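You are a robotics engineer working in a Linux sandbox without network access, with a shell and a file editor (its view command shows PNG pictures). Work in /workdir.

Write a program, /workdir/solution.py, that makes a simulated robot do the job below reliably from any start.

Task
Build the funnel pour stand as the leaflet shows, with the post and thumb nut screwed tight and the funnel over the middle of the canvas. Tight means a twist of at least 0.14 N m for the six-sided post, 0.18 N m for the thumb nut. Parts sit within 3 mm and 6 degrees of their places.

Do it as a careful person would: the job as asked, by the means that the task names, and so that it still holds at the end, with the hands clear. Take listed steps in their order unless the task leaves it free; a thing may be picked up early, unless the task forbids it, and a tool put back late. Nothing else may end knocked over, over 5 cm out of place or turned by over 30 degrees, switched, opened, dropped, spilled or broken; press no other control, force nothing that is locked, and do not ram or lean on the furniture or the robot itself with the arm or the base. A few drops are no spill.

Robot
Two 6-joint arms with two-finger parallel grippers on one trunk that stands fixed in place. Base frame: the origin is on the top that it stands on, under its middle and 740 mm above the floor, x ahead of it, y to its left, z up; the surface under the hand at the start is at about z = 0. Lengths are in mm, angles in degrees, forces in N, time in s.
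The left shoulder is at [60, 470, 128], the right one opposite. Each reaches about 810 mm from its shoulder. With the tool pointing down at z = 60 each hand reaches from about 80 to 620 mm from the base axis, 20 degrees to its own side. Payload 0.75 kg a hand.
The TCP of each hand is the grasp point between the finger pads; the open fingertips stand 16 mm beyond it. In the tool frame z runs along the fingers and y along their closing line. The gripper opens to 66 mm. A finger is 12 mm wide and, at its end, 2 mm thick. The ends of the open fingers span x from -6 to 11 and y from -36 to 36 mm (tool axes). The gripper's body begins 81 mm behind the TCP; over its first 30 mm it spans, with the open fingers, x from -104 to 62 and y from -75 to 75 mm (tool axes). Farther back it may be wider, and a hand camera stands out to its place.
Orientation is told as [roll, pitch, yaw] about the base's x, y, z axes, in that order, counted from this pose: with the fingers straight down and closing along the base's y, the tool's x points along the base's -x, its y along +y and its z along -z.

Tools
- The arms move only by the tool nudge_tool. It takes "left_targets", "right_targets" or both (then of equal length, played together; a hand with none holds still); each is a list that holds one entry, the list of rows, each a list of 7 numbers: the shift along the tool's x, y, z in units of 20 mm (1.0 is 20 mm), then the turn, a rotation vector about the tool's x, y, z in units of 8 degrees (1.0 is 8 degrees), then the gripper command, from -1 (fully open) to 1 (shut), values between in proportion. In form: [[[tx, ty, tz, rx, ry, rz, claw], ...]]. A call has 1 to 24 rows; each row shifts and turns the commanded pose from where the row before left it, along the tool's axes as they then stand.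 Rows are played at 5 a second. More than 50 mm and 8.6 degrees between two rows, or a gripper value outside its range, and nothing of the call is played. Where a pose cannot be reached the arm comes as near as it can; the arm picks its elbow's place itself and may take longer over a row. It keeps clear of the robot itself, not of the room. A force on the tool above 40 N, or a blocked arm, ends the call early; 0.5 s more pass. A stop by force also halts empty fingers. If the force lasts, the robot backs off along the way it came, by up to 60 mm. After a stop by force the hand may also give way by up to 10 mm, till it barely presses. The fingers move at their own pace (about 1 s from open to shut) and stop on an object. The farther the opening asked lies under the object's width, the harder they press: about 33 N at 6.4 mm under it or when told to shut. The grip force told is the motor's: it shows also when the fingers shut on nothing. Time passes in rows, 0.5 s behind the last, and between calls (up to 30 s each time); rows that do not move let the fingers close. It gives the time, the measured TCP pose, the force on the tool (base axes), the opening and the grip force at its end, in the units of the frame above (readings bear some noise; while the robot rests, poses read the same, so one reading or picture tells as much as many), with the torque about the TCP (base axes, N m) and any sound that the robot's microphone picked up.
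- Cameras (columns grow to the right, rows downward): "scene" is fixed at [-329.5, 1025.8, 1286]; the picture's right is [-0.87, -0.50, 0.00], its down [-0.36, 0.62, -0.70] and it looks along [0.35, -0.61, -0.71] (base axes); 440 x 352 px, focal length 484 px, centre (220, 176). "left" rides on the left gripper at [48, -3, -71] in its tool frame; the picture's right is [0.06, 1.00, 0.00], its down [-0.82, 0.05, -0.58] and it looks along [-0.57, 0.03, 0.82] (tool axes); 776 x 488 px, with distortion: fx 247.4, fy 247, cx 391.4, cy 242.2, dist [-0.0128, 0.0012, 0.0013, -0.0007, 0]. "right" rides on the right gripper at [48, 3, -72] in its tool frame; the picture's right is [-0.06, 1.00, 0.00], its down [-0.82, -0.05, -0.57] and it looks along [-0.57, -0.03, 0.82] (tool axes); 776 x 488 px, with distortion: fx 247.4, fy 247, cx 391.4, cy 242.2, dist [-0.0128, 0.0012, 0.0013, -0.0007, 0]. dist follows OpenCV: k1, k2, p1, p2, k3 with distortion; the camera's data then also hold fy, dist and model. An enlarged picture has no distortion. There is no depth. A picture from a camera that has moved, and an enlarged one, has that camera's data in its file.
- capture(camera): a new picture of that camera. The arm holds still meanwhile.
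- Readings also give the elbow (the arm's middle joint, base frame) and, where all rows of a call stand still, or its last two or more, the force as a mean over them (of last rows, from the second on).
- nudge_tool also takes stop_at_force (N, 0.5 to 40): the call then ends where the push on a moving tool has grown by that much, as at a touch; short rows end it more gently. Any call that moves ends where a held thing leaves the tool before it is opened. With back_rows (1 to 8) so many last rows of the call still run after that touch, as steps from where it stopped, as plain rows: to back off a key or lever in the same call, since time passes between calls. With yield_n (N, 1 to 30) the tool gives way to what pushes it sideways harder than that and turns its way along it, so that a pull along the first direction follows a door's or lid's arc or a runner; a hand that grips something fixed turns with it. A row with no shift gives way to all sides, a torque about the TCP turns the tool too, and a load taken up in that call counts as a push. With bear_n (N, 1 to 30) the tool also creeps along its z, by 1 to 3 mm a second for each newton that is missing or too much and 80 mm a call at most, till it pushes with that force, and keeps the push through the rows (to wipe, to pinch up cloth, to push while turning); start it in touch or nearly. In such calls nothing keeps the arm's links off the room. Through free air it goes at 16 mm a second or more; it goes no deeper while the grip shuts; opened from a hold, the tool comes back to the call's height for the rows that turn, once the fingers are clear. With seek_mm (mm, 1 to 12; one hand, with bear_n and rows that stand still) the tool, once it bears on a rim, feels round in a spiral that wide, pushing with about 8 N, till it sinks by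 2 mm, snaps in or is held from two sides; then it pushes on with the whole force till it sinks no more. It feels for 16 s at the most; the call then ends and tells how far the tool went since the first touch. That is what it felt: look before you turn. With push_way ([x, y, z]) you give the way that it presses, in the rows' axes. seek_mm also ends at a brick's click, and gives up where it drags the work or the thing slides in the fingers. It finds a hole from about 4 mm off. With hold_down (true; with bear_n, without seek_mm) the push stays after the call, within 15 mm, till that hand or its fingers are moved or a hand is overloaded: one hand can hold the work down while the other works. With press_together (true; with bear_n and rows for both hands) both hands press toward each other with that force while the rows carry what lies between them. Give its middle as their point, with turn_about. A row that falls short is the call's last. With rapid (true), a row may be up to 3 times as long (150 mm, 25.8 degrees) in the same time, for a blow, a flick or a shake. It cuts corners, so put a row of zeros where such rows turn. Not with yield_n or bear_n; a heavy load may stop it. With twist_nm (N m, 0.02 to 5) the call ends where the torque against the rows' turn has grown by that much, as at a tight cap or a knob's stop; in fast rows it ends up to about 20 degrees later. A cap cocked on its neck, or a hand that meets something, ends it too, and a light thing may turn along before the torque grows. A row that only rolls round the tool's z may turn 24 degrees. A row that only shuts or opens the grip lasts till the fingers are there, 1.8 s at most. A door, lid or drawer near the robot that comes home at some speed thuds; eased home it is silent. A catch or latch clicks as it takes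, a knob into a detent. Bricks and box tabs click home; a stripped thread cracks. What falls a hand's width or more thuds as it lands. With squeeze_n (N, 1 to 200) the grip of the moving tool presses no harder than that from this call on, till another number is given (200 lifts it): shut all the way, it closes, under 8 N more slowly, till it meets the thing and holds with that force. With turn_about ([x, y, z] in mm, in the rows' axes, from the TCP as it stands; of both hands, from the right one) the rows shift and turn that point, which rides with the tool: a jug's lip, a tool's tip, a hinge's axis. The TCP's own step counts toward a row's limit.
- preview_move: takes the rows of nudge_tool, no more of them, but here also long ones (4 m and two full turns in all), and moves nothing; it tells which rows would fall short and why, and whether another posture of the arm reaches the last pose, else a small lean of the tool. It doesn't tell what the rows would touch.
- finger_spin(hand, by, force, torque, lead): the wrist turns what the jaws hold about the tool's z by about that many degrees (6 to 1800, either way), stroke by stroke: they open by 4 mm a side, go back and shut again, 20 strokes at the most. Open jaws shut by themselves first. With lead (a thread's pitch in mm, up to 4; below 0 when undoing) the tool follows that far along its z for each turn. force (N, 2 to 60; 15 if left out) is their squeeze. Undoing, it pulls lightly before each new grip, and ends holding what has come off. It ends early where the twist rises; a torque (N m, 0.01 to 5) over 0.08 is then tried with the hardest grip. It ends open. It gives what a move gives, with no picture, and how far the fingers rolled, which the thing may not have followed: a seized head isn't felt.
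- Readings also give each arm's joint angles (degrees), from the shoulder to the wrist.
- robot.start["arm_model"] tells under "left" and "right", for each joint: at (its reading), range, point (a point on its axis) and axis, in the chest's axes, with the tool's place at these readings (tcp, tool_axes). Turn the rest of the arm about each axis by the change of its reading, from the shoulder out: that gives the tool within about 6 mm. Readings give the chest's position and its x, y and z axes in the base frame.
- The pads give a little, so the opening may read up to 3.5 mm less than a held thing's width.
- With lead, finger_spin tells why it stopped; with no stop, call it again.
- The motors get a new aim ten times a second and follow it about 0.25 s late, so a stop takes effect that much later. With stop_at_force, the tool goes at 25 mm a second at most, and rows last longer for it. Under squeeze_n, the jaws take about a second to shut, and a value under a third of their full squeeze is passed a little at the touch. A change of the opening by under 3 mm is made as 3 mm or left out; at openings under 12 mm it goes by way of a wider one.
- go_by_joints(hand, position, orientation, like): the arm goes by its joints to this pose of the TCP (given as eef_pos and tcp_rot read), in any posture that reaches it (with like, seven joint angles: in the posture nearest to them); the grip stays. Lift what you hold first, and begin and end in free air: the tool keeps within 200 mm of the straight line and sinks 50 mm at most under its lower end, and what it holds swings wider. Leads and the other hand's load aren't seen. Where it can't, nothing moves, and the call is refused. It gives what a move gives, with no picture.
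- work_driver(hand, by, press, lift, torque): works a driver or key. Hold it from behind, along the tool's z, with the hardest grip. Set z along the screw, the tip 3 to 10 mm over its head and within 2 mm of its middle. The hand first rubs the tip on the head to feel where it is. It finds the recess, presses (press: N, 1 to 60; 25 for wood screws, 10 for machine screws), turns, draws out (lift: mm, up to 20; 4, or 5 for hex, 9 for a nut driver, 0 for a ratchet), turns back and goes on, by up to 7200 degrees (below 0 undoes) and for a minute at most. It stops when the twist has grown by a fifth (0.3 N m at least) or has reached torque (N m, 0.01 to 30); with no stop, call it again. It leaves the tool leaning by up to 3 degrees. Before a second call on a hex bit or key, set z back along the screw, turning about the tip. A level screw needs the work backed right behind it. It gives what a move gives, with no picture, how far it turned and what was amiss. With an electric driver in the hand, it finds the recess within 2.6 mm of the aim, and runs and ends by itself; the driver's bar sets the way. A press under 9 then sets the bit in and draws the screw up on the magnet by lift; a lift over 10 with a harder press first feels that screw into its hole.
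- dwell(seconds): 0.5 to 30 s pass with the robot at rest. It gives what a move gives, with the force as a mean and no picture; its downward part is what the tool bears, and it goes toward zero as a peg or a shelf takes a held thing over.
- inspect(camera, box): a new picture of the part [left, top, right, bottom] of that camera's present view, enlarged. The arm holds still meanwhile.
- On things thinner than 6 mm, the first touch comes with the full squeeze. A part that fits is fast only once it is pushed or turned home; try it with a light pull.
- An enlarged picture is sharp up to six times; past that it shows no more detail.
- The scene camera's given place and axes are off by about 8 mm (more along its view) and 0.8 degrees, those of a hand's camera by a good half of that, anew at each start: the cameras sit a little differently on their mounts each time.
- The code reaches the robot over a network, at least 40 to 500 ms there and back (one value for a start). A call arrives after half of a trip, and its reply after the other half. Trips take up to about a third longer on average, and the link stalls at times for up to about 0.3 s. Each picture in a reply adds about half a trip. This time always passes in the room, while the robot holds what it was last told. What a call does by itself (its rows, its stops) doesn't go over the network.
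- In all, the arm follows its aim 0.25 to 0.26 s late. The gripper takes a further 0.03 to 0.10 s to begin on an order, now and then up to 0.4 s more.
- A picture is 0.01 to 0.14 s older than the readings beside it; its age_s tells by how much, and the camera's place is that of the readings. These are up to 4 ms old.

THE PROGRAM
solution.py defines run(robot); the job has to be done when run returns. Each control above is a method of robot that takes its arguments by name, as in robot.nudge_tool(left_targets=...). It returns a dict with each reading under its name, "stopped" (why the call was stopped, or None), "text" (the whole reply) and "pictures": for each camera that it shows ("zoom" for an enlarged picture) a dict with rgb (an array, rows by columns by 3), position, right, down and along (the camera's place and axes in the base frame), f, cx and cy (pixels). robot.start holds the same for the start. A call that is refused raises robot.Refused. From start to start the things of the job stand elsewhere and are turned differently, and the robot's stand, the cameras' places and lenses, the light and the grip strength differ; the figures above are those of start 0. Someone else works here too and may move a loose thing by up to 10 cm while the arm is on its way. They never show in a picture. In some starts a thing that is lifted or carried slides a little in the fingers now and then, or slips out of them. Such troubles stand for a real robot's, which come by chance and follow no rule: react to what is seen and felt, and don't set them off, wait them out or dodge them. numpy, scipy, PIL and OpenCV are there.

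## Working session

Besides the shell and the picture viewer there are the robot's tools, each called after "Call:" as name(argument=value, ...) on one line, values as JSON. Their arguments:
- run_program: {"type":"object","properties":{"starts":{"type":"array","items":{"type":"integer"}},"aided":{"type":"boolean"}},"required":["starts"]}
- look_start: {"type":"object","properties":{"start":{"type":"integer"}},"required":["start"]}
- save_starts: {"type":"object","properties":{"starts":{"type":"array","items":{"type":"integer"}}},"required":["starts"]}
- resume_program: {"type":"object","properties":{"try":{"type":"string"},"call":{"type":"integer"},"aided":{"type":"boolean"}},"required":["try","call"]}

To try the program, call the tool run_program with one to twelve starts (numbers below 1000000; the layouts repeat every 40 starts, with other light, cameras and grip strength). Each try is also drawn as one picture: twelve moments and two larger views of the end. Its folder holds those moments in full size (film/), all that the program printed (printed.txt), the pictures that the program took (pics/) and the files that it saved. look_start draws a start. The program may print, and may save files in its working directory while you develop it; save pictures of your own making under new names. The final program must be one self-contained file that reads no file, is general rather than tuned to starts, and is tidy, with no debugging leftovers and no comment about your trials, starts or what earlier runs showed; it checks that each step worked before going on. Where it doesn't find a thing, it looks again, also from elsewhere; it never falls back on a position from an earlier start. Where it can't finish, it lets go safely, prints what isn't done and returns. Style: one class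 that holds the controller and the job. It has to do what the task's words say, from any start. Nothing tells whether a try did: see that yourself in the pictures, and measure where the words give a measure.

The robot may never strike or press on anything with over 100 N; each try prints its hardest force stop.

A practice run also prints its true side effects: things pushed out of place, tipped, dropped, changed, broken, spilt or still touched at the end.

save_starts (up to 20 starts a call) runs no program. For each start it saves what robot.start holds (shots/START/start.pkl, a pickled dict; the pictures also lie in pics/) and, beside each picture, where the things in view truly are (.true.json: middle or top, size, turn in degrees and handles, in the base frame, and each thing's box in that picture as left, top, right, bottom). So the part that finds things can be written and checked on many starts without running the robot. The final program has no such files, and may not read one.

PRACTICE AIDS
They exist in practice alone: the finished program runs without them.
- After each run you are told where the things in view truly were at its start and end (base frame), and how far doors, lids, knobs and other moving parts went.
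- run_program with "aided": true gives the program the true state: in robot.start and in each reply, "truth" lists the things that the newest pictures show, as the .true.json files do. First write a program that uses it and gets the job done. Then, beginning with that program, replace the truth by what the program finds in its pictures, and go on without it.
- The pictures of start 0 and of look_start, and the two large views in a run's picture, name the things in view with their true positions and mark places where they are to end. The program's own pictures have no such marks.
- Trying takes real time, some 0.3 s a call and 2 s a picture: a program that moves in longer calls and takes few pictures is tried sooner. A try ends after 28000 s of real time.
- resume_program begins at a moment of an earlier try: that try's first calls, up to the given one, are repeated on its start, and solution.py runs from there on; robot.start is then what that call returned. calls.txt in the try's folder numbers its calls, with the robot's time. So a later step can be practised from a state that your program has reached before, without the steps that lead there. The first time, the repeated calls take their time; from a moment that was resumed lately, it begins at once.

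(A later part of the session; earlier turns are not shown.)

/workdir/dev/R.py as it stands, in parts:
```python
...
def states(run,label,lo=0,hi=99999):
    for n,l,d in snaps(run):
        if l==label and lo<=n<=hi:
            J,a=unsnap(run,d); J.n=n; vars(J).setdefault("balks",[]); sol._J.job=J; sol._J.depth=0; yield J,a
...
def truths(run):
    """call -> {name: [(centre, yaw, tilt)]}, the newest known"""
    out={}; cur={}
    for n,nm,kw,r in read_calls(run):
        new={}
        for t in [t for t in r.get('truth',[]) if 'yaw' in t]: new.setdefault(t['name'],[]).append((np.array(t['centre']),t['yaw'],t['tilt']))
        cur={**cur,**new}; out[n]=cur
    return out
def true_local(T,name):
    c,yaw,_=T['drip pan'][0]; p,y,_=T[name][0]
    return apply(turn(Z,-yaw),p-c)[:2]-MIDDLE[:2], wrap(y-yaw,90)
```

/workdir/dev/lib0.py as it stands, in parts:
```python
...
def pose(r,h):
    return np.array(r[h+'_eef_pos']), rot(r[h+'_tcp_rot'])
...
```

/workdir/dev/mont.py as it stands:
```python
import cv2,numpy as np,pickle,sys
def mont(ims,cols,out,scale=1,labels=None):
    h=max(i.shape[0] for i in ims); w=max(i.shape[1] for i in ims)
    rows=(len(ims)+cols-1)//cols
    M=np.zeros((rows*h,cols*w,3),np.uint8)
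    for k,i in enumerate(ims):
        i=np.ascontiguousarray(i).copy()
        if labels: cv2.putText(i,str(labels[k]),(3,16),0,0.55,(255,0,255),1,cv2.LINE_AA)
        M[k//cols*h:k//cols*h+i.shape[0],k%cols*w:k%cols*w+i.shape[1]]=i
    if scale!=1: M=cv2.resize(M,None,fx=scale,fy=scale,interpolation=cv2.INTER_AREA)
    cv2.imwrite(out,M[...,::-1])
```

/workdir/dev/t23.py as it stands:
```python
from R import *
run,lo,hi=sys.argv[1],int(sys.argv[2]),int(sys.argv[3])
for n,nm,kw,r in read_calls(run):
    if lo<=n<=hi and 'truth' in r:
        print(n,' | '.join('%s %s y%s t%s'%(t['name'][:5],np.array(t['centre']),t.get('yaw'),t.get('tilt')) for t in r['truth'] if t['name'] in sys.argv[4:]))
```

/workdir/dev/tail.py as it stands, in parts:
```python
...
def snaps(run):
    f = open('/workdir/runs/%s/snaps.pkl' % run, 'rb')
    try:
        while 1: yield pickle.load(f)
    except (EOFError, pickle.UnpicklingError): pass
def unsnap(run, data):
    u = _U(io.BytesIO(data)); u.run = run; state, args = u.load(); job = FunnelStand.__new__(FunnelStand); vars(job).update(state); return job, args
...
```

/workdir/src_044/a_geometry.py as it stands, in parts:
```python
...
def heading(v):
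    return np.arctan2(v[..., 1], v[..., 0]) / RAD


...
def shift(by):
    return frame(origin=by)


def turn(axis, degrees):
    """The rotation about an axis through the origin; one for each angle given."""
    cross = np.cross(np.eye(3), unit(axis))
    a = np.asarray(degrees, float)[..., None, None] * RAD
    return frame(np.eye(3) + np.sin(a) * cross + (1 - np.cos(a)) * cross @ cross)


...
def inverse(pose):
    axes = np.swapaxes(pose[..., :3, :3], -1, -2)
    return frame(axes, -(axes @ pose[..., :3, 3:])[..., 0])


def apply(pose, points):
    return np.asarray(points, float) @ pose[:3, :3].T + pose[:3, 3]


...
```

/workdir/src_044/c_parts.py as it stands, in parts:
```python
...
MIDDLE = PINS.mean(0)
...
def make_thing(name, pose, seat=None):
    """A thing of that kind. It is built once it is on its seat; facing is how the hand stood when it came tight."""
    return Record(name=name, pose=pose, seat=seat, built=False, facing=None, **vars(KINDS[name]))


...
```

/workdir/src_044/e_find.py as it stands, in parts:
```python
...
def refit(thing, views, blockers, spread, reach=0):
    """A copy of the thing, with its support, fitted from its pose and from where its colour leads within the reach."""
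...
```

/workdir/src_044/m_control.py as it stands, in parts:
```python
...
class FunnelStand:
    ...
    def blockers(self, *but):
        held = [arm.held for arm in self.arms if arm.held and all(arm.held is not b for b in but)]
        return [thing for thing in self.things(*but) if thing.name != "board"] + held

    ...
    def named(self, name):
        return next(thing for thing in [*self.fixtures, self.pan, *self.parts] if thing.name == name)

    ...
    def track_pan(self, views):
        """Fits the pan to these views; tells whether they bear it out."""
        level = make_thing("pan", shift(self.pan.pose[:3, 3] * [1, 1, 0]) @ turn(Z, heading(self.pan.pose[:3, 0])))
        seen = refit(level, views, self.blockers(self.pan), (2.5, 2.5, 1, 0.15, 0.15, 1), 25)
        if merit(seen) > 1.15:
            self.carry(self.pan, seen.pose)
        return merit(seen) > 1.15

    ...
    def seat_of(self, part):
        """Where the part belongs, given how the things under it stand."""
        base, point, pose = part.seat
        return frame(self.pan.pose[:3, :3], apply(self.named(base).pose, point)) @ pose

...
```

```bash
cd /workdir/dev; cat > t24.py <<'E'
"""measured against true places of canvas, ring, funnel, divider in the pan's frame at the last gauge of each aided run"""
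from R import *
import glob,os,sys
sol.log=lambda *a:None
rows=[]
for run in sorted(map(os.path.basename,sum((glob.glob('/workdir/runs/'+g) for g in sys.argv[1:]),[]))):
    if 'STEP 16' not in open('/workdir/runs/%s/out.txt'%run).read(): continue
    T=truths(run); t=T[max(T)]; last=None
    steps_=[(n,unsnap(run,d)[1][0]) for n,l,d in snaps(run) if l=='step']; n0=[n for n,s in steps_ if s==15][-1]
    out=[]
    for J,((views,),k) in states(run,'track_pan',n0):
        if len(views)>2: continue
        J.track_pan(views); m=[]
        for name in('funnel','divider'):
            p=J.named(name); lv=shift([*p.pose[:2,3],J.seat_of(p)[2,3]])@turn(Z,heading(p.pose[:3,0]))
            s=refit(make_thing(name,lv),views,J.blockers(p),(1.5,1.5,0.5,0.1,0.1,1.5),7)
            m.append(np.r_[(apply(inverse(J.pan.pose),s.pose[:3,3])-MIDDLE)[:2],s.score[0]])
        out.append((J.n,m))
    n,m=out[-1]; tf,td=(true_local(T[n],k)[0] for k in('pouring funnel','funnel divider'))
    print(run,n,'funnel',m[0][:2],'true',tf,'%.2f'%m[0][2],'divider',m[1][:2],'true',td,'%.2f'%m[1][2],flush=True)
    rows.append(np.r_[m[0][:2],tf,m[1][:2],td,true_local(t,'small canvas')[0],true_local(t,'ring arm')[0]-[0,45],true_local(t,'six-sided post')[0]-[0,105]])
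r=np.array(rows); np.set_printoptions(precision=2)
print('mean',r.mean(0)); print('sd',r.std(0))
for a in(0,4): e=r[:,a:a+2]-r[:,a+2:a+4]; print('error',e.mean(0),e.std(0))
E
python3 t24.py '035_*' '039_*' '04[123]_*' 2>&1 | tail -42
```

```text
035_start54 954 funnel [-0.5  0.8] true [-0.8  1.7] 0.62 divider [-0.5  1.3] true [-0.8  1.7] 0.81
035_start55 991 funnel [-0.9  0.9] true [-0.7 -0.1] 0.56 divider [-0.3  0.8] true [0.3 0.3] 0.82
035_start56 929 funnel [-0.8 -0.2] true [-1.2  0.8] 0.72 divider [-1.7  0. ] true [-2.2  1. ] 0.85
035_start57 994 funnel [-0.1  0.5] true [-1.   0.7] 0.63 divider [-0.5 -0.1] true [-1.   0.7] 0.83
035_start59 918 funnel [-1.3 -0.1] true [-1.3  1. ] 0.65 divider [-2.3 -0.2] true [-2.3  0.1] 0.84
035_start60 961 funnel [0.7 1.3] true [-0.2  0.7] 0.66 divider [1.2 1.9] true [0.6 1.8] 0.83
035_start61 941 funnel [0.2 0.3] true [-0.1 -0.5] 0.67 divider [-0.4 -0.7] true [-0.1 -0.5] 0.87
035_start62 911 funnel [-0.5  1.1] true [0.1 0.5] 0.61 divider [-0.4  1.8] true [-0.1  1.5] 0.84
039_start68 1088 funnel [0.6 1. ] true [0.5 0.8] 0.70 divider [ 7.8 -2.2] true [-1.2  4. ] 0.31
039_start69 1019 funnel [0.8 1.1] true [0.9 0.8] 0.65 divider [1.3 2.2] true [1.  1.8] 0.87
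039_start70 915 funnel [0.1 0.3] true [-0.7  1. ] 0.61 divider [-0.5 -0.2] true [-0.7 -0. ] 0.84
039_start71 964 funnel [0.4 1.3] true [-0.1  0.8] 0.65 divider [1.  0.5] true [0.9 0.9] 0.87
039_start73 972 funnel [0.2 1. ] true [0.8 0.7] 0.64 divider [1.3 0.4] true [2.1 0.1] 0.83
041_start72 871 funnel [1.6 0.7] true [1.1 1. ] 0.63 divider [1.7 0. ] true [1.1 1. ] 0.81
041_start74 872 funnel [-2.   0.6] true [-0.9 -0.3] 0.63 divider [-3.  -0.3] true [-1.9 -0.4] 0.87
041_start75 1004 funnel [ 0.1 -0. ] true [-0.6 -0. ] 0.65 divider [-0.5  0.3] true [-0.6  1. ] 0.85
041_start77 953 funnel [ 0.  -0.4] true [-0.5  0. ] 0.66 divider [0.1 0.7] true [0.2 1.2] 0.84
041_start78 884 funnel [ 0.  -0.3] true [0.1 0.8] 0.68 divider [ 0.3 -0.6] true [-0.1 -0.2] 0.88
041_start88 942 funnel [-0.9  0.7] true [-1.  1.] 0.61 divider [-0.4 -0.1] true [-1.  0.] 0.83
042_start105 999 funnel [-0.7  1.2] true [-0.3  0.9] 0.65 divider [-0.5  1.6] true [-0.4  1.9] 0.87
042_start118 933 funnel [-0.4  0.3] true [-0.8  0.8] 0.69 divider [-0.2  0.7] true [-0.6  1.8] 0.87
042_start119 966 funnel [0.8 0.8] true [1.9 1.1] 0.64 divider [0.6 0.9] true [0.9 0.9] 0.82
042_start81 899 funnel [0.6 0.8] true [ 1.5 -0. ] 0.61 divider [0.3 1.2] true [1.4 1. ] 0.86
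042_start82 985 funnel [-0.3  0.1] true [0.5 0.9] 0.56 divider [-0.5  1. ] true [0.4 1.9] 0.81
043_start116 855 funnel [ 0.5 -1.5] true [ 0.6 -0.5] 0.66 divider [ 1.  -2.3] true [ 1.4 -1.6] 0.87
043_start120 787 funnel [0.6 2.7] true [0.6 2. ] 0.74 divider [-0.9  2.4] true [-0.4  2. ] 0.79
043_start123 925 funnel [-0.4  1.4] true [-0.2  1.8] 0.59 divider [0.2 2.3] true [0.7 2.9] 0.83
043_start138 837 funnel [ 2.1 -0.5] true [ 2.  -0.6] 0.66 divider [ 1.9 -0.2] true [ 2.  -0.6] 0.86
043_start144 1059 funnel [ 1.1 -0.3] true [ 0.9 -0.3] 0.58 divider [ 1.1 -0.9] true [ 0.9 -0.3] 0.82
043_start145 862 funnel [-1.5  0.7] true [-1.7 -0.1] 0.65 divider [-2.6  1. ] true [-2.7  0.8] 0.89
mean [ 0.    0.55 -0.02  0.58  0.16  0.45 -0.08  0.89  0.08  0.46  0.05 -0.01 -0.07  0.06]
sd [0.87 0.77 0.94 0.67 1.85 1.15 1.23 1.14 0.81 0.74 0.61 0.38 0.66 0.48]
error [ 0.02 -0.03] [0.55 0.66]
error [ 0.24 -0.44] [1.7  1.16]
```

```bash
cd /workdir/dev; ./lg 039_start68 1020 1200 | cut -c1-140; python3 t23.py 039_start68 1050 1100 'funnel divider' 'pouring funnel' | uniq -f1 | cut -c1-120
```

```text
#1023   find divider [287.6 -36.9 138.5] t0 h95 0.78/0.83 
#1023   on_seat True [-1.7 -1.3 -0.8] 
#1023 STEP 15
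#1023 install_canvas 1.6
#1027   gauge canvas [ 0.3  1.1  0.8 -0.7] 0.78 
#1031 gauge ring arm [-0.9  0.8 -0.9 -4.2] | funnel [  -1.     0.2    1.6 -176.7] 0.66 
#1031 ring_offset 2.73 
#1031 shove 15.0
#1040 = right from [289.1 -36.2 158.8] lean 0>170 by [ 0.8 -4.9  0. ] got [ 0.5 -5.1  0. ] 
#1043 tighten nut
#1057   snug True q5 -120 T 0.30 F[ 3.1 10.2 -0.5] gap 28.8 
#1065 gauge ring arm [-1.3  0.8 -0.8 -7.1] | funnel [  -1.1    1.1    1.9 -178.9] 0.60 
#1065 ring_offset -0.26 
#1065 install divider
#1073   find divider [287.7 -43.5 137.4] t0 h92 0.85/0.87 
#1073   plan_move right 0.3 pick [287.7 -43.6 181.4] lean 0>70 place [286.5 -44.  184.6] lean 0>50  
#1084   insert right divider
#1088     measure_grip in tool [-0.   0.8 44.6] axis [   0.7   -0.3 -100. ] h120 0.79 
#1088     track_base [288.5 -42.3  86.7] t0 h-81 0.69 
#1101     feel_down True foot [ 0.   0.2 15.6] 
#1103     lower True miss [ 1.7 -0.  -1.7] F[ 8.4 14.8  3.9] gap 12.5 
#1114   find divider [290.2 -43.  138.4] t1 h97 0.62/0.73 
#1114   on_seat True [-0.7 -1.5 -1.8] 
#1114 STEP 16
#1115 END t=1788 cpu=166 mem=340
1050 pouri [288. -44. 121.] y166.0 t0 | funne [288. -44. 158.] y-178.0 t0
1054 pouri [288. -44. 121.] y166.0 t0 | funne [288. -44. 159.] y-178.0 t0
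1056 pouri [288. -45. 121.] y165.0 t0 | funne [288. -45. 159.] y-178.0 t0
1058 pouri [288. -45. 121.] y165.0 t0 | funne [288. -45. 158.] y-178.0 t0
1083 pouri [288. -45. 121.] y165.0 t0 | funne [288. -46. 159.] y-178.0 t0
1084 pouri [288. -45. 121.] y163.0 t0 | funne [289. -46. 193.] y-178.0 t0
1085 pouri [288. -45. 121.] y163.0 t0 | funne [285. -46. 201.] y-174.0 t1
1086 pouri [288. -45. 121.] y163.0 t0 | funne [285. -47. 202.] y-174.0 t1
1089 pouri [288. -45. 121.] y163.0 t0 | funne [288. -44. 194.] y-174.0 t1
1090 pouri [288. -45. 121.] y163.0 t0 | funne [289. -45. 196.] y-174.0 t1
1091 pouri [288. -45. 121.] y163.0 t0 | funne [289. -46. 192.] y-174.0 t1
1092 pouri [288. -45. 121.] y163.0 t0 | funne [289. -45. 190.] y-174.0 t1
1093 pouri [288. -45. 121.] y163.0 t0 | funne [287. -45. 188.] y-174.0 t1
1094 pouri [288. -45. 121.] y163.0 t0 | funne [287. -45. 186.] y-174.0 t1
1095 pouri [288. -45. 121.] y163.0 t0 | funne [289. -46. 186.] y-174.0 t1
1096 pouri [288. -45. 121.] y163.0 t0 | funne [288. -45. 181.] y-174.0 t1
1097 pouri [288. -45. 121.] y163.0 t0 | funne [288. -46. 181.] y-174.0 t1
1099 pouri [288. -45. 121.] y163.0 t0 | funne [288. -46. 180.] y-174.0 t1
1100 pouri [288. -45. 121.] y163.0 t0 | funne [288. -45. 178.] y-174.0 t1
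```

```bash
cd /workdir; ls; cmp solution.py solution_044.py && echo same; diff -r src src_044 && echo srcsame; wc -l src/*
```

```text
dev
pics
runs
shots
solution.py
solution_044.py
src
src_032
src_033
src_035
src_041
src_042
src_043
src_044
start0
same
srcsame
   227 src/a_geometry.py
   115 src/b_shapes.py
   111 src/c_parts.py
   176 src/d_vision.py
   254 src/e_find.py
   402 src/f_plan.py
   815 src/m_control.py
  2100 total
```

```bash
cd /workdir; sed -n 1,420p src/m_control.py
```

```text
# ---------------------------------------------------------------- the controller and the job

# How far the nut drags the ring arm along as it comes tight.
NUT_DRAG = 2
PARTS = ["canvas", "funnel", "ring arm", "divider", "nut", "sleeve"] + 4 * ["riser"]
# What a part is put on, the point of that which it aims at, and the part's pose from there in the pan's axes.
SEATS = {"canvas": ("pan", MIDDLE, shift(30 * Z)),
         "post": ("pan", STUD, np.eye(4)),
         "sleeve": ("post", 151 * Z, shift(-83 * Z)),
         "ring arm": ("post", 151 * Z, shift(-33 * Z) @ turn(Z, NUT_DRAG - 90)),
         "nut": ("post", 151 * Z, shift(-13 * Z)),
         "funnel": ("ring arm", 105 * X, shift(-42 * Z)),
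         "divider": ("funnel", 74 * Z, shift(-21 * Z))}
# The looks that survey an arm's side: x and y from its board, the hand's yaw and lean, and the distance.
SURVEY = [(0, 0, 0, 0, 420), (-110, -20, 10, -20, 340), (-80, 0, 110, -10, 330), (30, 20, 70, 0, 340),
          (110, 10, -10, 20, 360), (0, -20, -100, 15, 350), (70, -170, -60, 15, 340), (-40, -230, -120, 20, 350),
          (-20, -240, -10, 5, 340)]
# How far each joint's aim may run ahead of it in a push.
LEAD = np.array([9, 4, 4, 3, 3, 3])
# The twist (N m) that ends a fast stroke, and the reading, the wrist's friction included, at which a thread is tight.
FIRM, TIGHT = 0.22, 0.34


class Setback(Exception):
    """A step went wrong. It may be tried again from a fresh look."""


def check(good, trouble):
    if not good:
        raise Setback(trouble)
    return good


class FunnelStand:
    def __init__(self, robot):
        self.robot = robot
        self.left, self.right = self.arms = [make_arm(robot.start, hand) for hand in ("left", "right")]
        self.fixtures, self.parts, self.pan = [], [], None
        self.cloths, self.balks, self.fallen, self.canvas_laid = np.zeros((0, 3)), [], None, False
        self.note(robot.start)

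    # ------------------------------------------------------------ what is where

    def things(self, *but):
        """Everything known on the table, but for these and for what the hands hold."""
        known, but = [*self.fixtures, self.pan, *self.parts], [*but, *(arm.held for arm in self.arms)]
        return [thing for thing in known if thing and all(thing is not b for b in but)]

    def blockers(self, *but):
        held = [arm.held for arm in self.arms if arm.held and all(arm.held is not b for b in but)]
        return [thing for thing in self.things(*but) if thing.name != "board"] + held

    def scene(self, *but):
        return make_scene(self.things(*but), self.cloths, self.balks)

    def named(self, name):
        return next(thing for thing in [*self.fixtures, self.pan, *self.parts] if thing.name == name)

    def arm_for(self, point):
        return min(self.arms, key=lambda arm: length(arm.shoulder - point))

    def over(self, base):
        """A board or the pan, and the things on it."""
        into, size = inverse(base.pose), base.shape.corners.max(0)
        return [thing for thing in self.things() if (abs(apply(into, middle_of(thing))) < size)[:2].all()]

    def carry(self, base, pose):
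        """Takes a board or the pan to have that pose, and the things on it to have gone along."""
        move = pose @ inverse(base.pose)
        for thing in self.over(base):
            thing.pose = pose if thing is base else move @ thing.pose

    # ------------------------------------------------------------ moving

    def note(self, reply):
        self.reading = reply
        for arm in self.arms:
            arm.q = told_joints(arm, read_pose(reply, arm.hand))
            arm.gap = reply[arm.hand + "_finger_gap"]
            arm.tool = true_tool(arm, arm.q)
            if arm.held:
                arm.held.pose = arm.tool @ arm.grip

    def send(self, arm, moves, **options):
        """Plays the rows; tells why the robot stopped short, if it did."""
        rows = [[*(move[:3] / 20).tolist(), *(move[3:] / 8).tolist(), float(arm.claw)] for move in moves]
        self.note(self.robot.nudge_tool(**{arm.hand + "_targets": [rows]}, **options))
        stopped = self.reading["stopped"]
        if stopped:
            arm.play = -0.3 * joint_slack(arm, arm.q)[0]
        if "left the tool" in str(stopped) or arm.held and arm.gap < arm.width - 8:
            part, arm.held = arm.held, None
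            if part:
                self.fallen = part
                part.pose = shift((FLOOR - apply(part.pose, part.skin)[:, 2].min()) * Z) @ part.pose
            raise Setback(f"the {arm.hand} hand lost its hold")
        return stopped

    def follow(self, arm, path, touching=False):
        """Leads the joints through a list of angles, ahead of them by their sag and by the play of their friction."""
        path = np.vstack([arm.q, path])
        sag, most = joint_slack(arm, path)
        plays = [arm.play]
        for step, limit in zip(np.diff(path, axis=0), most[1:]):
            play, way = np.clip(plays[-1], -limit, limit), np.sign(step)
            plays.append(play + (way * limit - play) * ramp(abs(step), 0, 0.08))
        poses = told_tool(arm, path + plays + sag)
        moves = []
        for move in inverse(poses[:-1]) @ poses[1:]:
            count = 1 + int(max(length(move[:3, 3]) / 48, length(twist_of(move)[3:]) / 8.3))
            parts = np.array([motion(twist_of(move) * k / count) for k in range(count + 1)])
            moves += [twist_of(part) for part in inverse(parts[:-1]) @ parts[1:]]
        for first in range(0, len(moves), 24):
            stopped = self.send(arm, moves[first:first + 24])
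            if stopped:
                check(touching, f"the {arm.hand} arm was stopped: {stopped}")
                return
        arm.play = path[-1] + plays[-1] - arm.q
        if not touching:
            sliding = way * (arm.q - path[max(0, len(path) - 4)]) > 0.1
            arm.play = np.where(sliding, way * limit, np.clip(arm.play, -limit, limit))

    def glide(self, arm, goal, stride=12, touching=False):
        """Moves the tool in a straight line, by about that many mm a row."""
        move = twist_of(inverse(arm.tool) @ goal)
        count = 2 + int(max(length(move[:3]) / stride, length(move[3:]) / min(stride, 6)))
        path = joints_for(arm, np.array([between(arm.tool, goal, (k + 1) / count) for k in range(count)]))
        check(abs(np.diff([arm.q, *path], axis=0)).max() < 40 and leeway(arm, path[-1]) > -4, "a pose is out of reach")
        self.follow(arm, path, touching)

    def settle(self, arm, goal, within=0.8):
        for _ in range(4):
            if length(twist_of(inverse(arm.tool) @ goal) * [1, 1, 0.5, 0.8, 0.8, 0.5]) < within:
                break
            self.glide(arm, goal)
            check(length((arm.tool - goal)[:3, 3]) < 14, f"something is in the {arm.hand} hand's way")

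    def sweep(self, arm, corners):
        """Moves the joints together, from one set of angles to the next."""
        path, pace = [arm.q], (18, 5) if arm.held else (30, 6.5)
        for corner in corners:
            poses = told_tool(arm, np.linspace(path[-1], corner, 21))
            moves = np.array([twist_of(move) for move in inverse(poses[:-1]) @ poses[1:]])
            count = 1 + int(20 * (length(moves.reshape(-1, 2, 3)) / pace).max())
            path += [*np.linspace(path[-1], corner, count + 1)[1:], corner]
        self.follow(arm, path[1:])

    def travel(self, arm, goal):
        """Goes to a pose in free air by a way that is clear, the other arm having made room."""
        for other in self.arms:
            if other is not arm:
                self.park(other)
        arm.parked = False
        self.sweep(arm, check(route(arm, self.scene(), goal), "there is no free way"))

    def park(self, arm):
        if not arm.parked:
            self.sweep(arm, check(route(arm, self.scene(), park_pose(arm)), "there is no free way"))
            arm.parked = True

    def set_gap(self, arm, gap, squeeze=200):
        if arm.claw != 1 - gap / 33:
            arm.claw = 1 - gap / 33
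            self.send(arm, np.zeros((2, 6)), squeeze_n=squeeze)

    def back_off(self, arm, by=45):
        """Draws the hand back along its fingers, as far as the arm reaches."""
        self.glide(arm, within_reach(arm, arm.tool @ shift(-by * Z), 0), 8)

    def release(self, arm, gap):
        """Lets go, to that opening or as much wider as there is room for, and draws back."""
        arm.held = None
        self.glide(arm, arm.tool)
        self.set_gap(arm, widest_gap(self.scene(), arm.tool, gap))
        self.back_off(arm)

    def roll(self, arm, degrees, **options):
        """Turns the wrist alone; tells why it stopped short, if it did."""
        count = int(np.clip(abs(degrees) / 5, 1, 24))
        return self.send(arm, count * [np.r_[0, 0, 0, 0, 0, degrees / count]], **options)

    # ------------------------------------------------------------ looking

    def look(self, arm, thing=None, below=0):
        """The hand's picture and, if a thing is given, an enlarged one of it, or of its hub and so much under that."""
        self.note(self.robot.dwell(seconds=0.5))
        views = [make_view(self.robot.capture(camera=arm.hand)["pictures"][arm.hand], arm, self.reading)]
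        if thing:
            corners = thing.shape.corners[length(thing.shape.corners[:, :2]) < (35 if below else np.inf)]
            margins = np.vstack([14 * STAR, 12 * STAR - below * Z])
            pixels = project(views[0], apply(thing.pose, corners)[:, None] + margins).reshape(-1, 2)
            box = np.clip([pixels.min(0), pixels.max(0)], 0, views[0].size).round().astype(int)
            if 8 < np.ptp(box, axis=0).min() and np.ptp(box, axis=0).max() < 420:
                reply = self.robot.inspect(camera=arm.hand, box=box.ravel().tolist())
                views.append(make_view(reply["pictures"]["zoom"], arm, self.reading))
        return views

    def look_round(self, point, distance, count, thing=None):
        """Pictures of a place from several sides."""
        arm, views = self.arm_for(point), []
        marks = apply(thing.pose, RIM) if thing and thing.name == "canvas" and thing.built else point + 12 * STAR
        for _ in range(count):
            eyes = [view.eye for view in views]
            self.travel(arm, plan_sight(arm, self.scene(), self.blockers(thing), marks, distance, eyes))
            self.set_gap(arm, OPEN)
            views += self.look(arm, thing)
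        return views

    def scan(self, arm):
        """Looks over the arm's side of the table, and learns the arm's errors from the board that lies there."""
        board, views = make_thing("board", shift((330, arm.side * 265, 0))), []
        set_errors(arm, np.zeros(18))
        arm.parked = False
        for x, y, yaw, lean, distance in SURVEY:
            tool = sight(arm, board.pose[:3, 3] + (x, arm.side * y, 0), arm.side * yaw, lean, distance)
            self.sweep(arm, [joints_for(arm, within_reach(arm, tool))])
            views += self.look(arm)
            arm.tint = find_tint(views)
            if len(views) == 1:
                board.pose = find_flat("board", views, [], [(180, 500), sorted(arm.side * np.array([100, 450]))])
            calibrate([arm], [board], views, (40, 30, 20, 10, 6) if len(views) < 5 else (15, 6))
            self.note(self.reading)
        self.sweep(arm, [joints_for(arm, park_pose(arm))])
        return board, views

    def survey(self):
        """Finds out how the arms truly stand, and where everything is."""
        self.fixtures, self.parts, self.pan = [], [], None
        self.park(self.left)
        (funnel_board, views), (riser_board, more) = self.scan(self.right), self.scan(self.left)
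        views, boards = views + more, [funnel_board, riser_board]
        centre = (funnel_board.pose + riser_board.pose)[:2, 3] / 2
        tray = make_thing("tray", find_flat("tray", views, [], centre[:, None] + [(-150, 120), (-70, 70)]))
        calibrate(self.arms, [*boards, tray], views, (25, 15, 10, 6, 4, 3, 2, 1.5, 1.5))
        self.note(self.reading)
        check(min(support(mark, views, [])[0] for mark in (*boards, tray)) > 0.45, "a board or the pan isn't found")
        near = best_views(views, middle_of(tray), [])
        self.pan = make_thing("pan", max(tray.pose @ turn(Z, steps(0, 270, 90)),
                                         key=lambda pose: support(make_thing("pegs", pose), near, [])[0]))
        self.pan_yaw = heading(self.pan.pose[:3, 0])
        leaflets = [make_thing("leaflet", shift([*centre + (270, y), 0])) for y in steps(-60, 60, 30)]
        for leaflet in leaflets:
            fit(leaflet, views, [], FLAT, 25)
        leaflet = max(leaflets, key=lambda leaflet: sum(support(leaflet, views, [])))
        self.fixtures = [*boards, leaflet, make_thing("block", riser_board.pose @ shift((-40, 0, 6))),
                         make_thing("holder", funnel_board.pose @ shift((75, 60, 6))),
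                         make_thing("peg", funnel_board.pose @ shift((90, -22, 6))),
                         make_thing("peg", funnel_board.pose @ shift((90, -80, 6)))]
        self.cloths = find_cloths(views)
        homes = [riser_board if name in ("riser", "canvas") else funnel_board for name in PARTS]
        loose = [make_thing(name, home.pose @ shift(-300 * Z), SEATS.get(name)) for name, home in zip(PARTS, homes)]
        self.parts = [*loose, make_thing("post", self.fixtures[-1].pose, SEATS["post"])]
        for part, home in zip(loose, homes):
            own = [view for view in views if view.arm is self.arm_for(middle_of(home))]
            if not self.detect(part, own, middle_of(home), 220, 0.3):
                self.search(part)

    def detect(self, part, views, point, radius, least=0.42, poses=()):
        """Looks for the part in these views, within that radius of the point; tells whether it is found."""
        blockers, scene, area = self.blockers(part), self.scene(), point[:2, None] + [-radius, radius]
        masks = blockers + [make_thing("cover", self.pan.pose)] * (part.name in ("riser", "canvas", "post"))
        wide = radius > 50
        seated = wide and part.seat and self.named(part.seat[0]).built
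        if seated:
            poses = [*poses, best_turn(part, self.entry_of(part), views, blockers)]
        levels = [0] + [48] * any(other.name == "canvas" and other.built for other in self.parts)
        levels += [140] if seated and part.name == "divider" else []
        spots = [spot for level in levels
                 for spot in likely_spots(part.name, views, masks, area, level, 3 if wide else 1)]
        found = find(part.name, views, blockers, scene, spots, poses)
        if not (found and found.score[0] > least) and wide and part.name in ("riser", "post"):
            spots = grid(*(steps(low, high, 2.5) for low, high in area), [0]).reshape(-1, 3)
            spots[:, 2], least = ground(scene, spots), 0.5
            found = find(part.name, views, blockers, scene, [], traced_poses(part.name, views, blockers, spots))
        if found and (found.score[0] > least or merit(found) > 1.5):
            part.pose = tidied(found)
            return True
        return False

    def search(self, part):
        """Looks for a part that isn't where it was: first near there, then all over the table."""
        part.built = False
        last = np.clip(middle_of(part), (180, -420, 15), (430, 420, 15))
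        others = grid((200, 400), (-380, -130, 130, 380), [15]).reshape(-1, 3)
        for point in [last, *others[length(others - last).argsort()]]:
            if self.detect(part, self.look_round(point, 280, 3), point, 190):
                return
        raise Setback(f"the {part.name} isn't to be found")

    def study(self, part):
        """Measures a part's pose from two sides, and follows up any neighbour that has moved."""
        for _ in range(3):
            views = self.look_round(middle_of(part), 130 + 1.3 * part.shape.radius, 2, part)
            if length(middle_of(part)[:2] - self.pan.pose[:2, 3]) < 120:
                self.track_pan(views)
            if self.detect(part, views, middle_of(part), 25, poses=[part.pose]):
                break
            if not self.detect(part, views, middle_of(part), 130):
                self.search(part)
        else:
            raise Setback(f"the {part.name} can't be made out")
        for other in self.parts:
            if other is not part and not other.built and gone(other, views, self.blockers(other)):
                last = middle_of(other)
                if not self.detect(other, views, last, 130, poses=[other.pose]):
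                    self.detect(other, self.look_round(last, 280, 2), last, 130, poses=[other.pose])

    def gauge(self, *parts):
        """Measures built parts finely against the pan, in one look from above, taking them to be level."""
        views = self.look_round(middle_of(parts[0]), 130 + 1.3 * parts[0].shape.radius, 1, parts[0])
        steady = self.track_pan(views)
        for part in parts:
            level = shift([*part.pose[:2, 3], self.seat_of(part)[2, 3]]) @ turn(Z, heading(part.pose[:3, 0]))
            pale, blockers, spread = part.name == "canvas", self.blockers(part), (1.5, 1.5, 0.5, 0.1, 0.1, 1.5)
            seen = refit(make_thing(part.name, level), views, blockers, spread, 0 if pale else 7)
            if pale:
                traced = refit(make_thing("canvas", traced_canvas(level, views[0])), views, blockers, spread)
                seen = traced if traced.score[0] > seen.score[0] + 0.03 else seen
            if steady and seen.score[0] > (0.57 if pale else 0.45):
                part.pose = seen.pose
            else:
                self.study(part)

    def track_pan(self, views):
        """Fits the pan to these views; tells whether they bear it out."""
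        level = make_thing("pan", shift(self.pan.pose[:3, 3] * [1, 1, 0]) @ turn(Z, heading(self.pan.pose[:3, 0])))
        seen = refit(level, views, self.blockers(self.pan), (2.5, 2.5, 1, 0.15, 0.15, 1), 25)
        if merit(seen) > 1.15:
            self.carry(self.pan, seen.pose)
        return merit(seen) > 1.15

    def track_base(self, part, views):
        """Fits the pan, and what the part is to be put on, to these views."""
        base, found = self.named(part.seat[0]), self.track_pan(views)
        if base is not self.pan:
            fixed = base.name == "post"
            spread = (0.7, 0.7, 0.3, 0.1, 0.1, 1) if fixed else (2, 2, 0.3, 0.2, 0.2, 1.5)
            seen = refit(base, views, self.blockers(base), spread, 0 if fixed else 7)
            found = seen.score[0] > 0.4 or found and fixed
            base.pose = seen.pose if seen.score[0] > 0.4 else base.pose
        check(found, f"the {base.name} has moved")

    def study_pan(self):
        """Finds the pan anew, and follows the boards beside it."""
        for count in (1, 2, 3):
            views = self.look_round(middle_of(self.pan), 250 + 30 * count, count, self.pan)
            if not self.track_pan(views):
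                pose = find_flat("tray", views, self.blockers(self.pan), self.pan.pose[:2, 3:] + [-120, 120])
                self.carry(self.pan, pose @ turn(Z, 90 * round(heading((inverse(pose) @ self.pan.pose)[:3, 0]) / 90)))
                if not self.track_pan(views):
                    continue
            for board in self.fixtures[:2]:
                seen = refit(board, views, self.blockers(), (2, 2, 0.01, 0.01, 0.01, 1), 15)
                if seen.score[0] > 0.5 and length(twist_of(inverse(board.pose) @ seen.pose)) > 2:
                    self.carry(board, seen.pose)
            return
        raise Setback("the pan isn't to be found")

    def confirm(self, arm, part):
        """A last look, from just before the grasp, that the part is still there."""
        self.set_gap(arm, OPEN)
        views = self.look(arm, part)
        if part.built:
            self.track_pan(views)
        seen = refit(part, views[-1:], self.blockers(part), (2, 2, 0.2, 0.3, 0.3, 2))
        check(seen.score[0] > 0.42, f"the {part.name} has moved")
        part.pose = seen.pose

    def measure_grip(self, arm, views):
        """Finds how the part sits in the fingers; tells whether the views show it."""
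        part, blockers = arm.held, self.blockers(arm.held)
        best, most, sway = None, 0.35, min(18, 700 / part.shape.radius)
        spread, lead = (2, 0.5, 2, 1.5, sway / 2.5, 3), 0.03
        if part.name == "canvas":
            spread, lead = (2.5, 0.7, 2.5, 0.7, 2, 0.7), 0.1
        spins = {"post": (0, 20, -20), "ring arm": (0, 7, -7), "divider": (0, 7, -7)}.get(part.name, [0])
        slips = grid((0, 7, -7), (0, sway, -sway, 2 * sway, -2 * sway), spins).reshape(-1, 3)
        for slide, tilt, spin in sorted(slips, key=length):
            guess = make_thing(part.name, arm.tool @ shift(slide * Z) @ turn(Y, tilt) @ arm.grip @ turn(Z, spin))
            seek(guess, views, blockers, spread, arm.tool @ shift(9 * Z))
            score = support(guess, views, blockers)[0]
            if score > most:
                best, most = guess, score + lead
            if most > 0.7:
                break
        if best:
            part.pose, arm.grip = best.pose, inverse(arm.tool) @ best.pose
        return bool(best)

    # ------------------------------------------------------------ handling

    def take_hold(self, arm, part, width, squeeze=200):
        self.set_gap(arm, 0, squeeze)
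        check(abs(arm.gap - width) < 6, f"the fingers missed the {part.name}")
        arm.held, arm.grip, arm.width, arm.source = part, inverse(arm.tool) @ part.pose, arm.gap, arm.tool
        part.built, part.facing = False, None

    def lift(self, arm, least=22):
        """Raises the held part straight up, till it is clear of whatever it stood on or in."""
        skin, points = apply(arm.held.pose, arm.held.skin), self.scene().points
        top = points[cKDTree(skin[:, :2]).query(points[:, :2])[0] < 5, 2].max(initial=0)
        rise = np.clip(top + 10 - skin[:, 2].min(), least, 100)
        self.glide(arm, within_reach(arm, shift(rise * Z) @ arm.tool, 0), 6)

    def pick(self, arm, part, grasp):
        grip = GRIPS[part.name]
        self.travel(arm, part.pose @ grasp @ BACK)
        self.confirm(arm, part)
        self.set_gap(arm, grip.wide)
        self.settle(arm, part.pose @ grasp @ shift(-25 * Z), 1.2)
        self.glide(arm, part.pose @ grasp, 6)
        self.settle(arm, part.pose @ grasp, 1.5)
        self.take_hold(arm, part, grip.width, grip.squeeze)
        self.lift(arm)

    def seat_of(self, part):
        """Where the part belongs, given how the things under it stand."""
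        base, point, pose = part.seat
```

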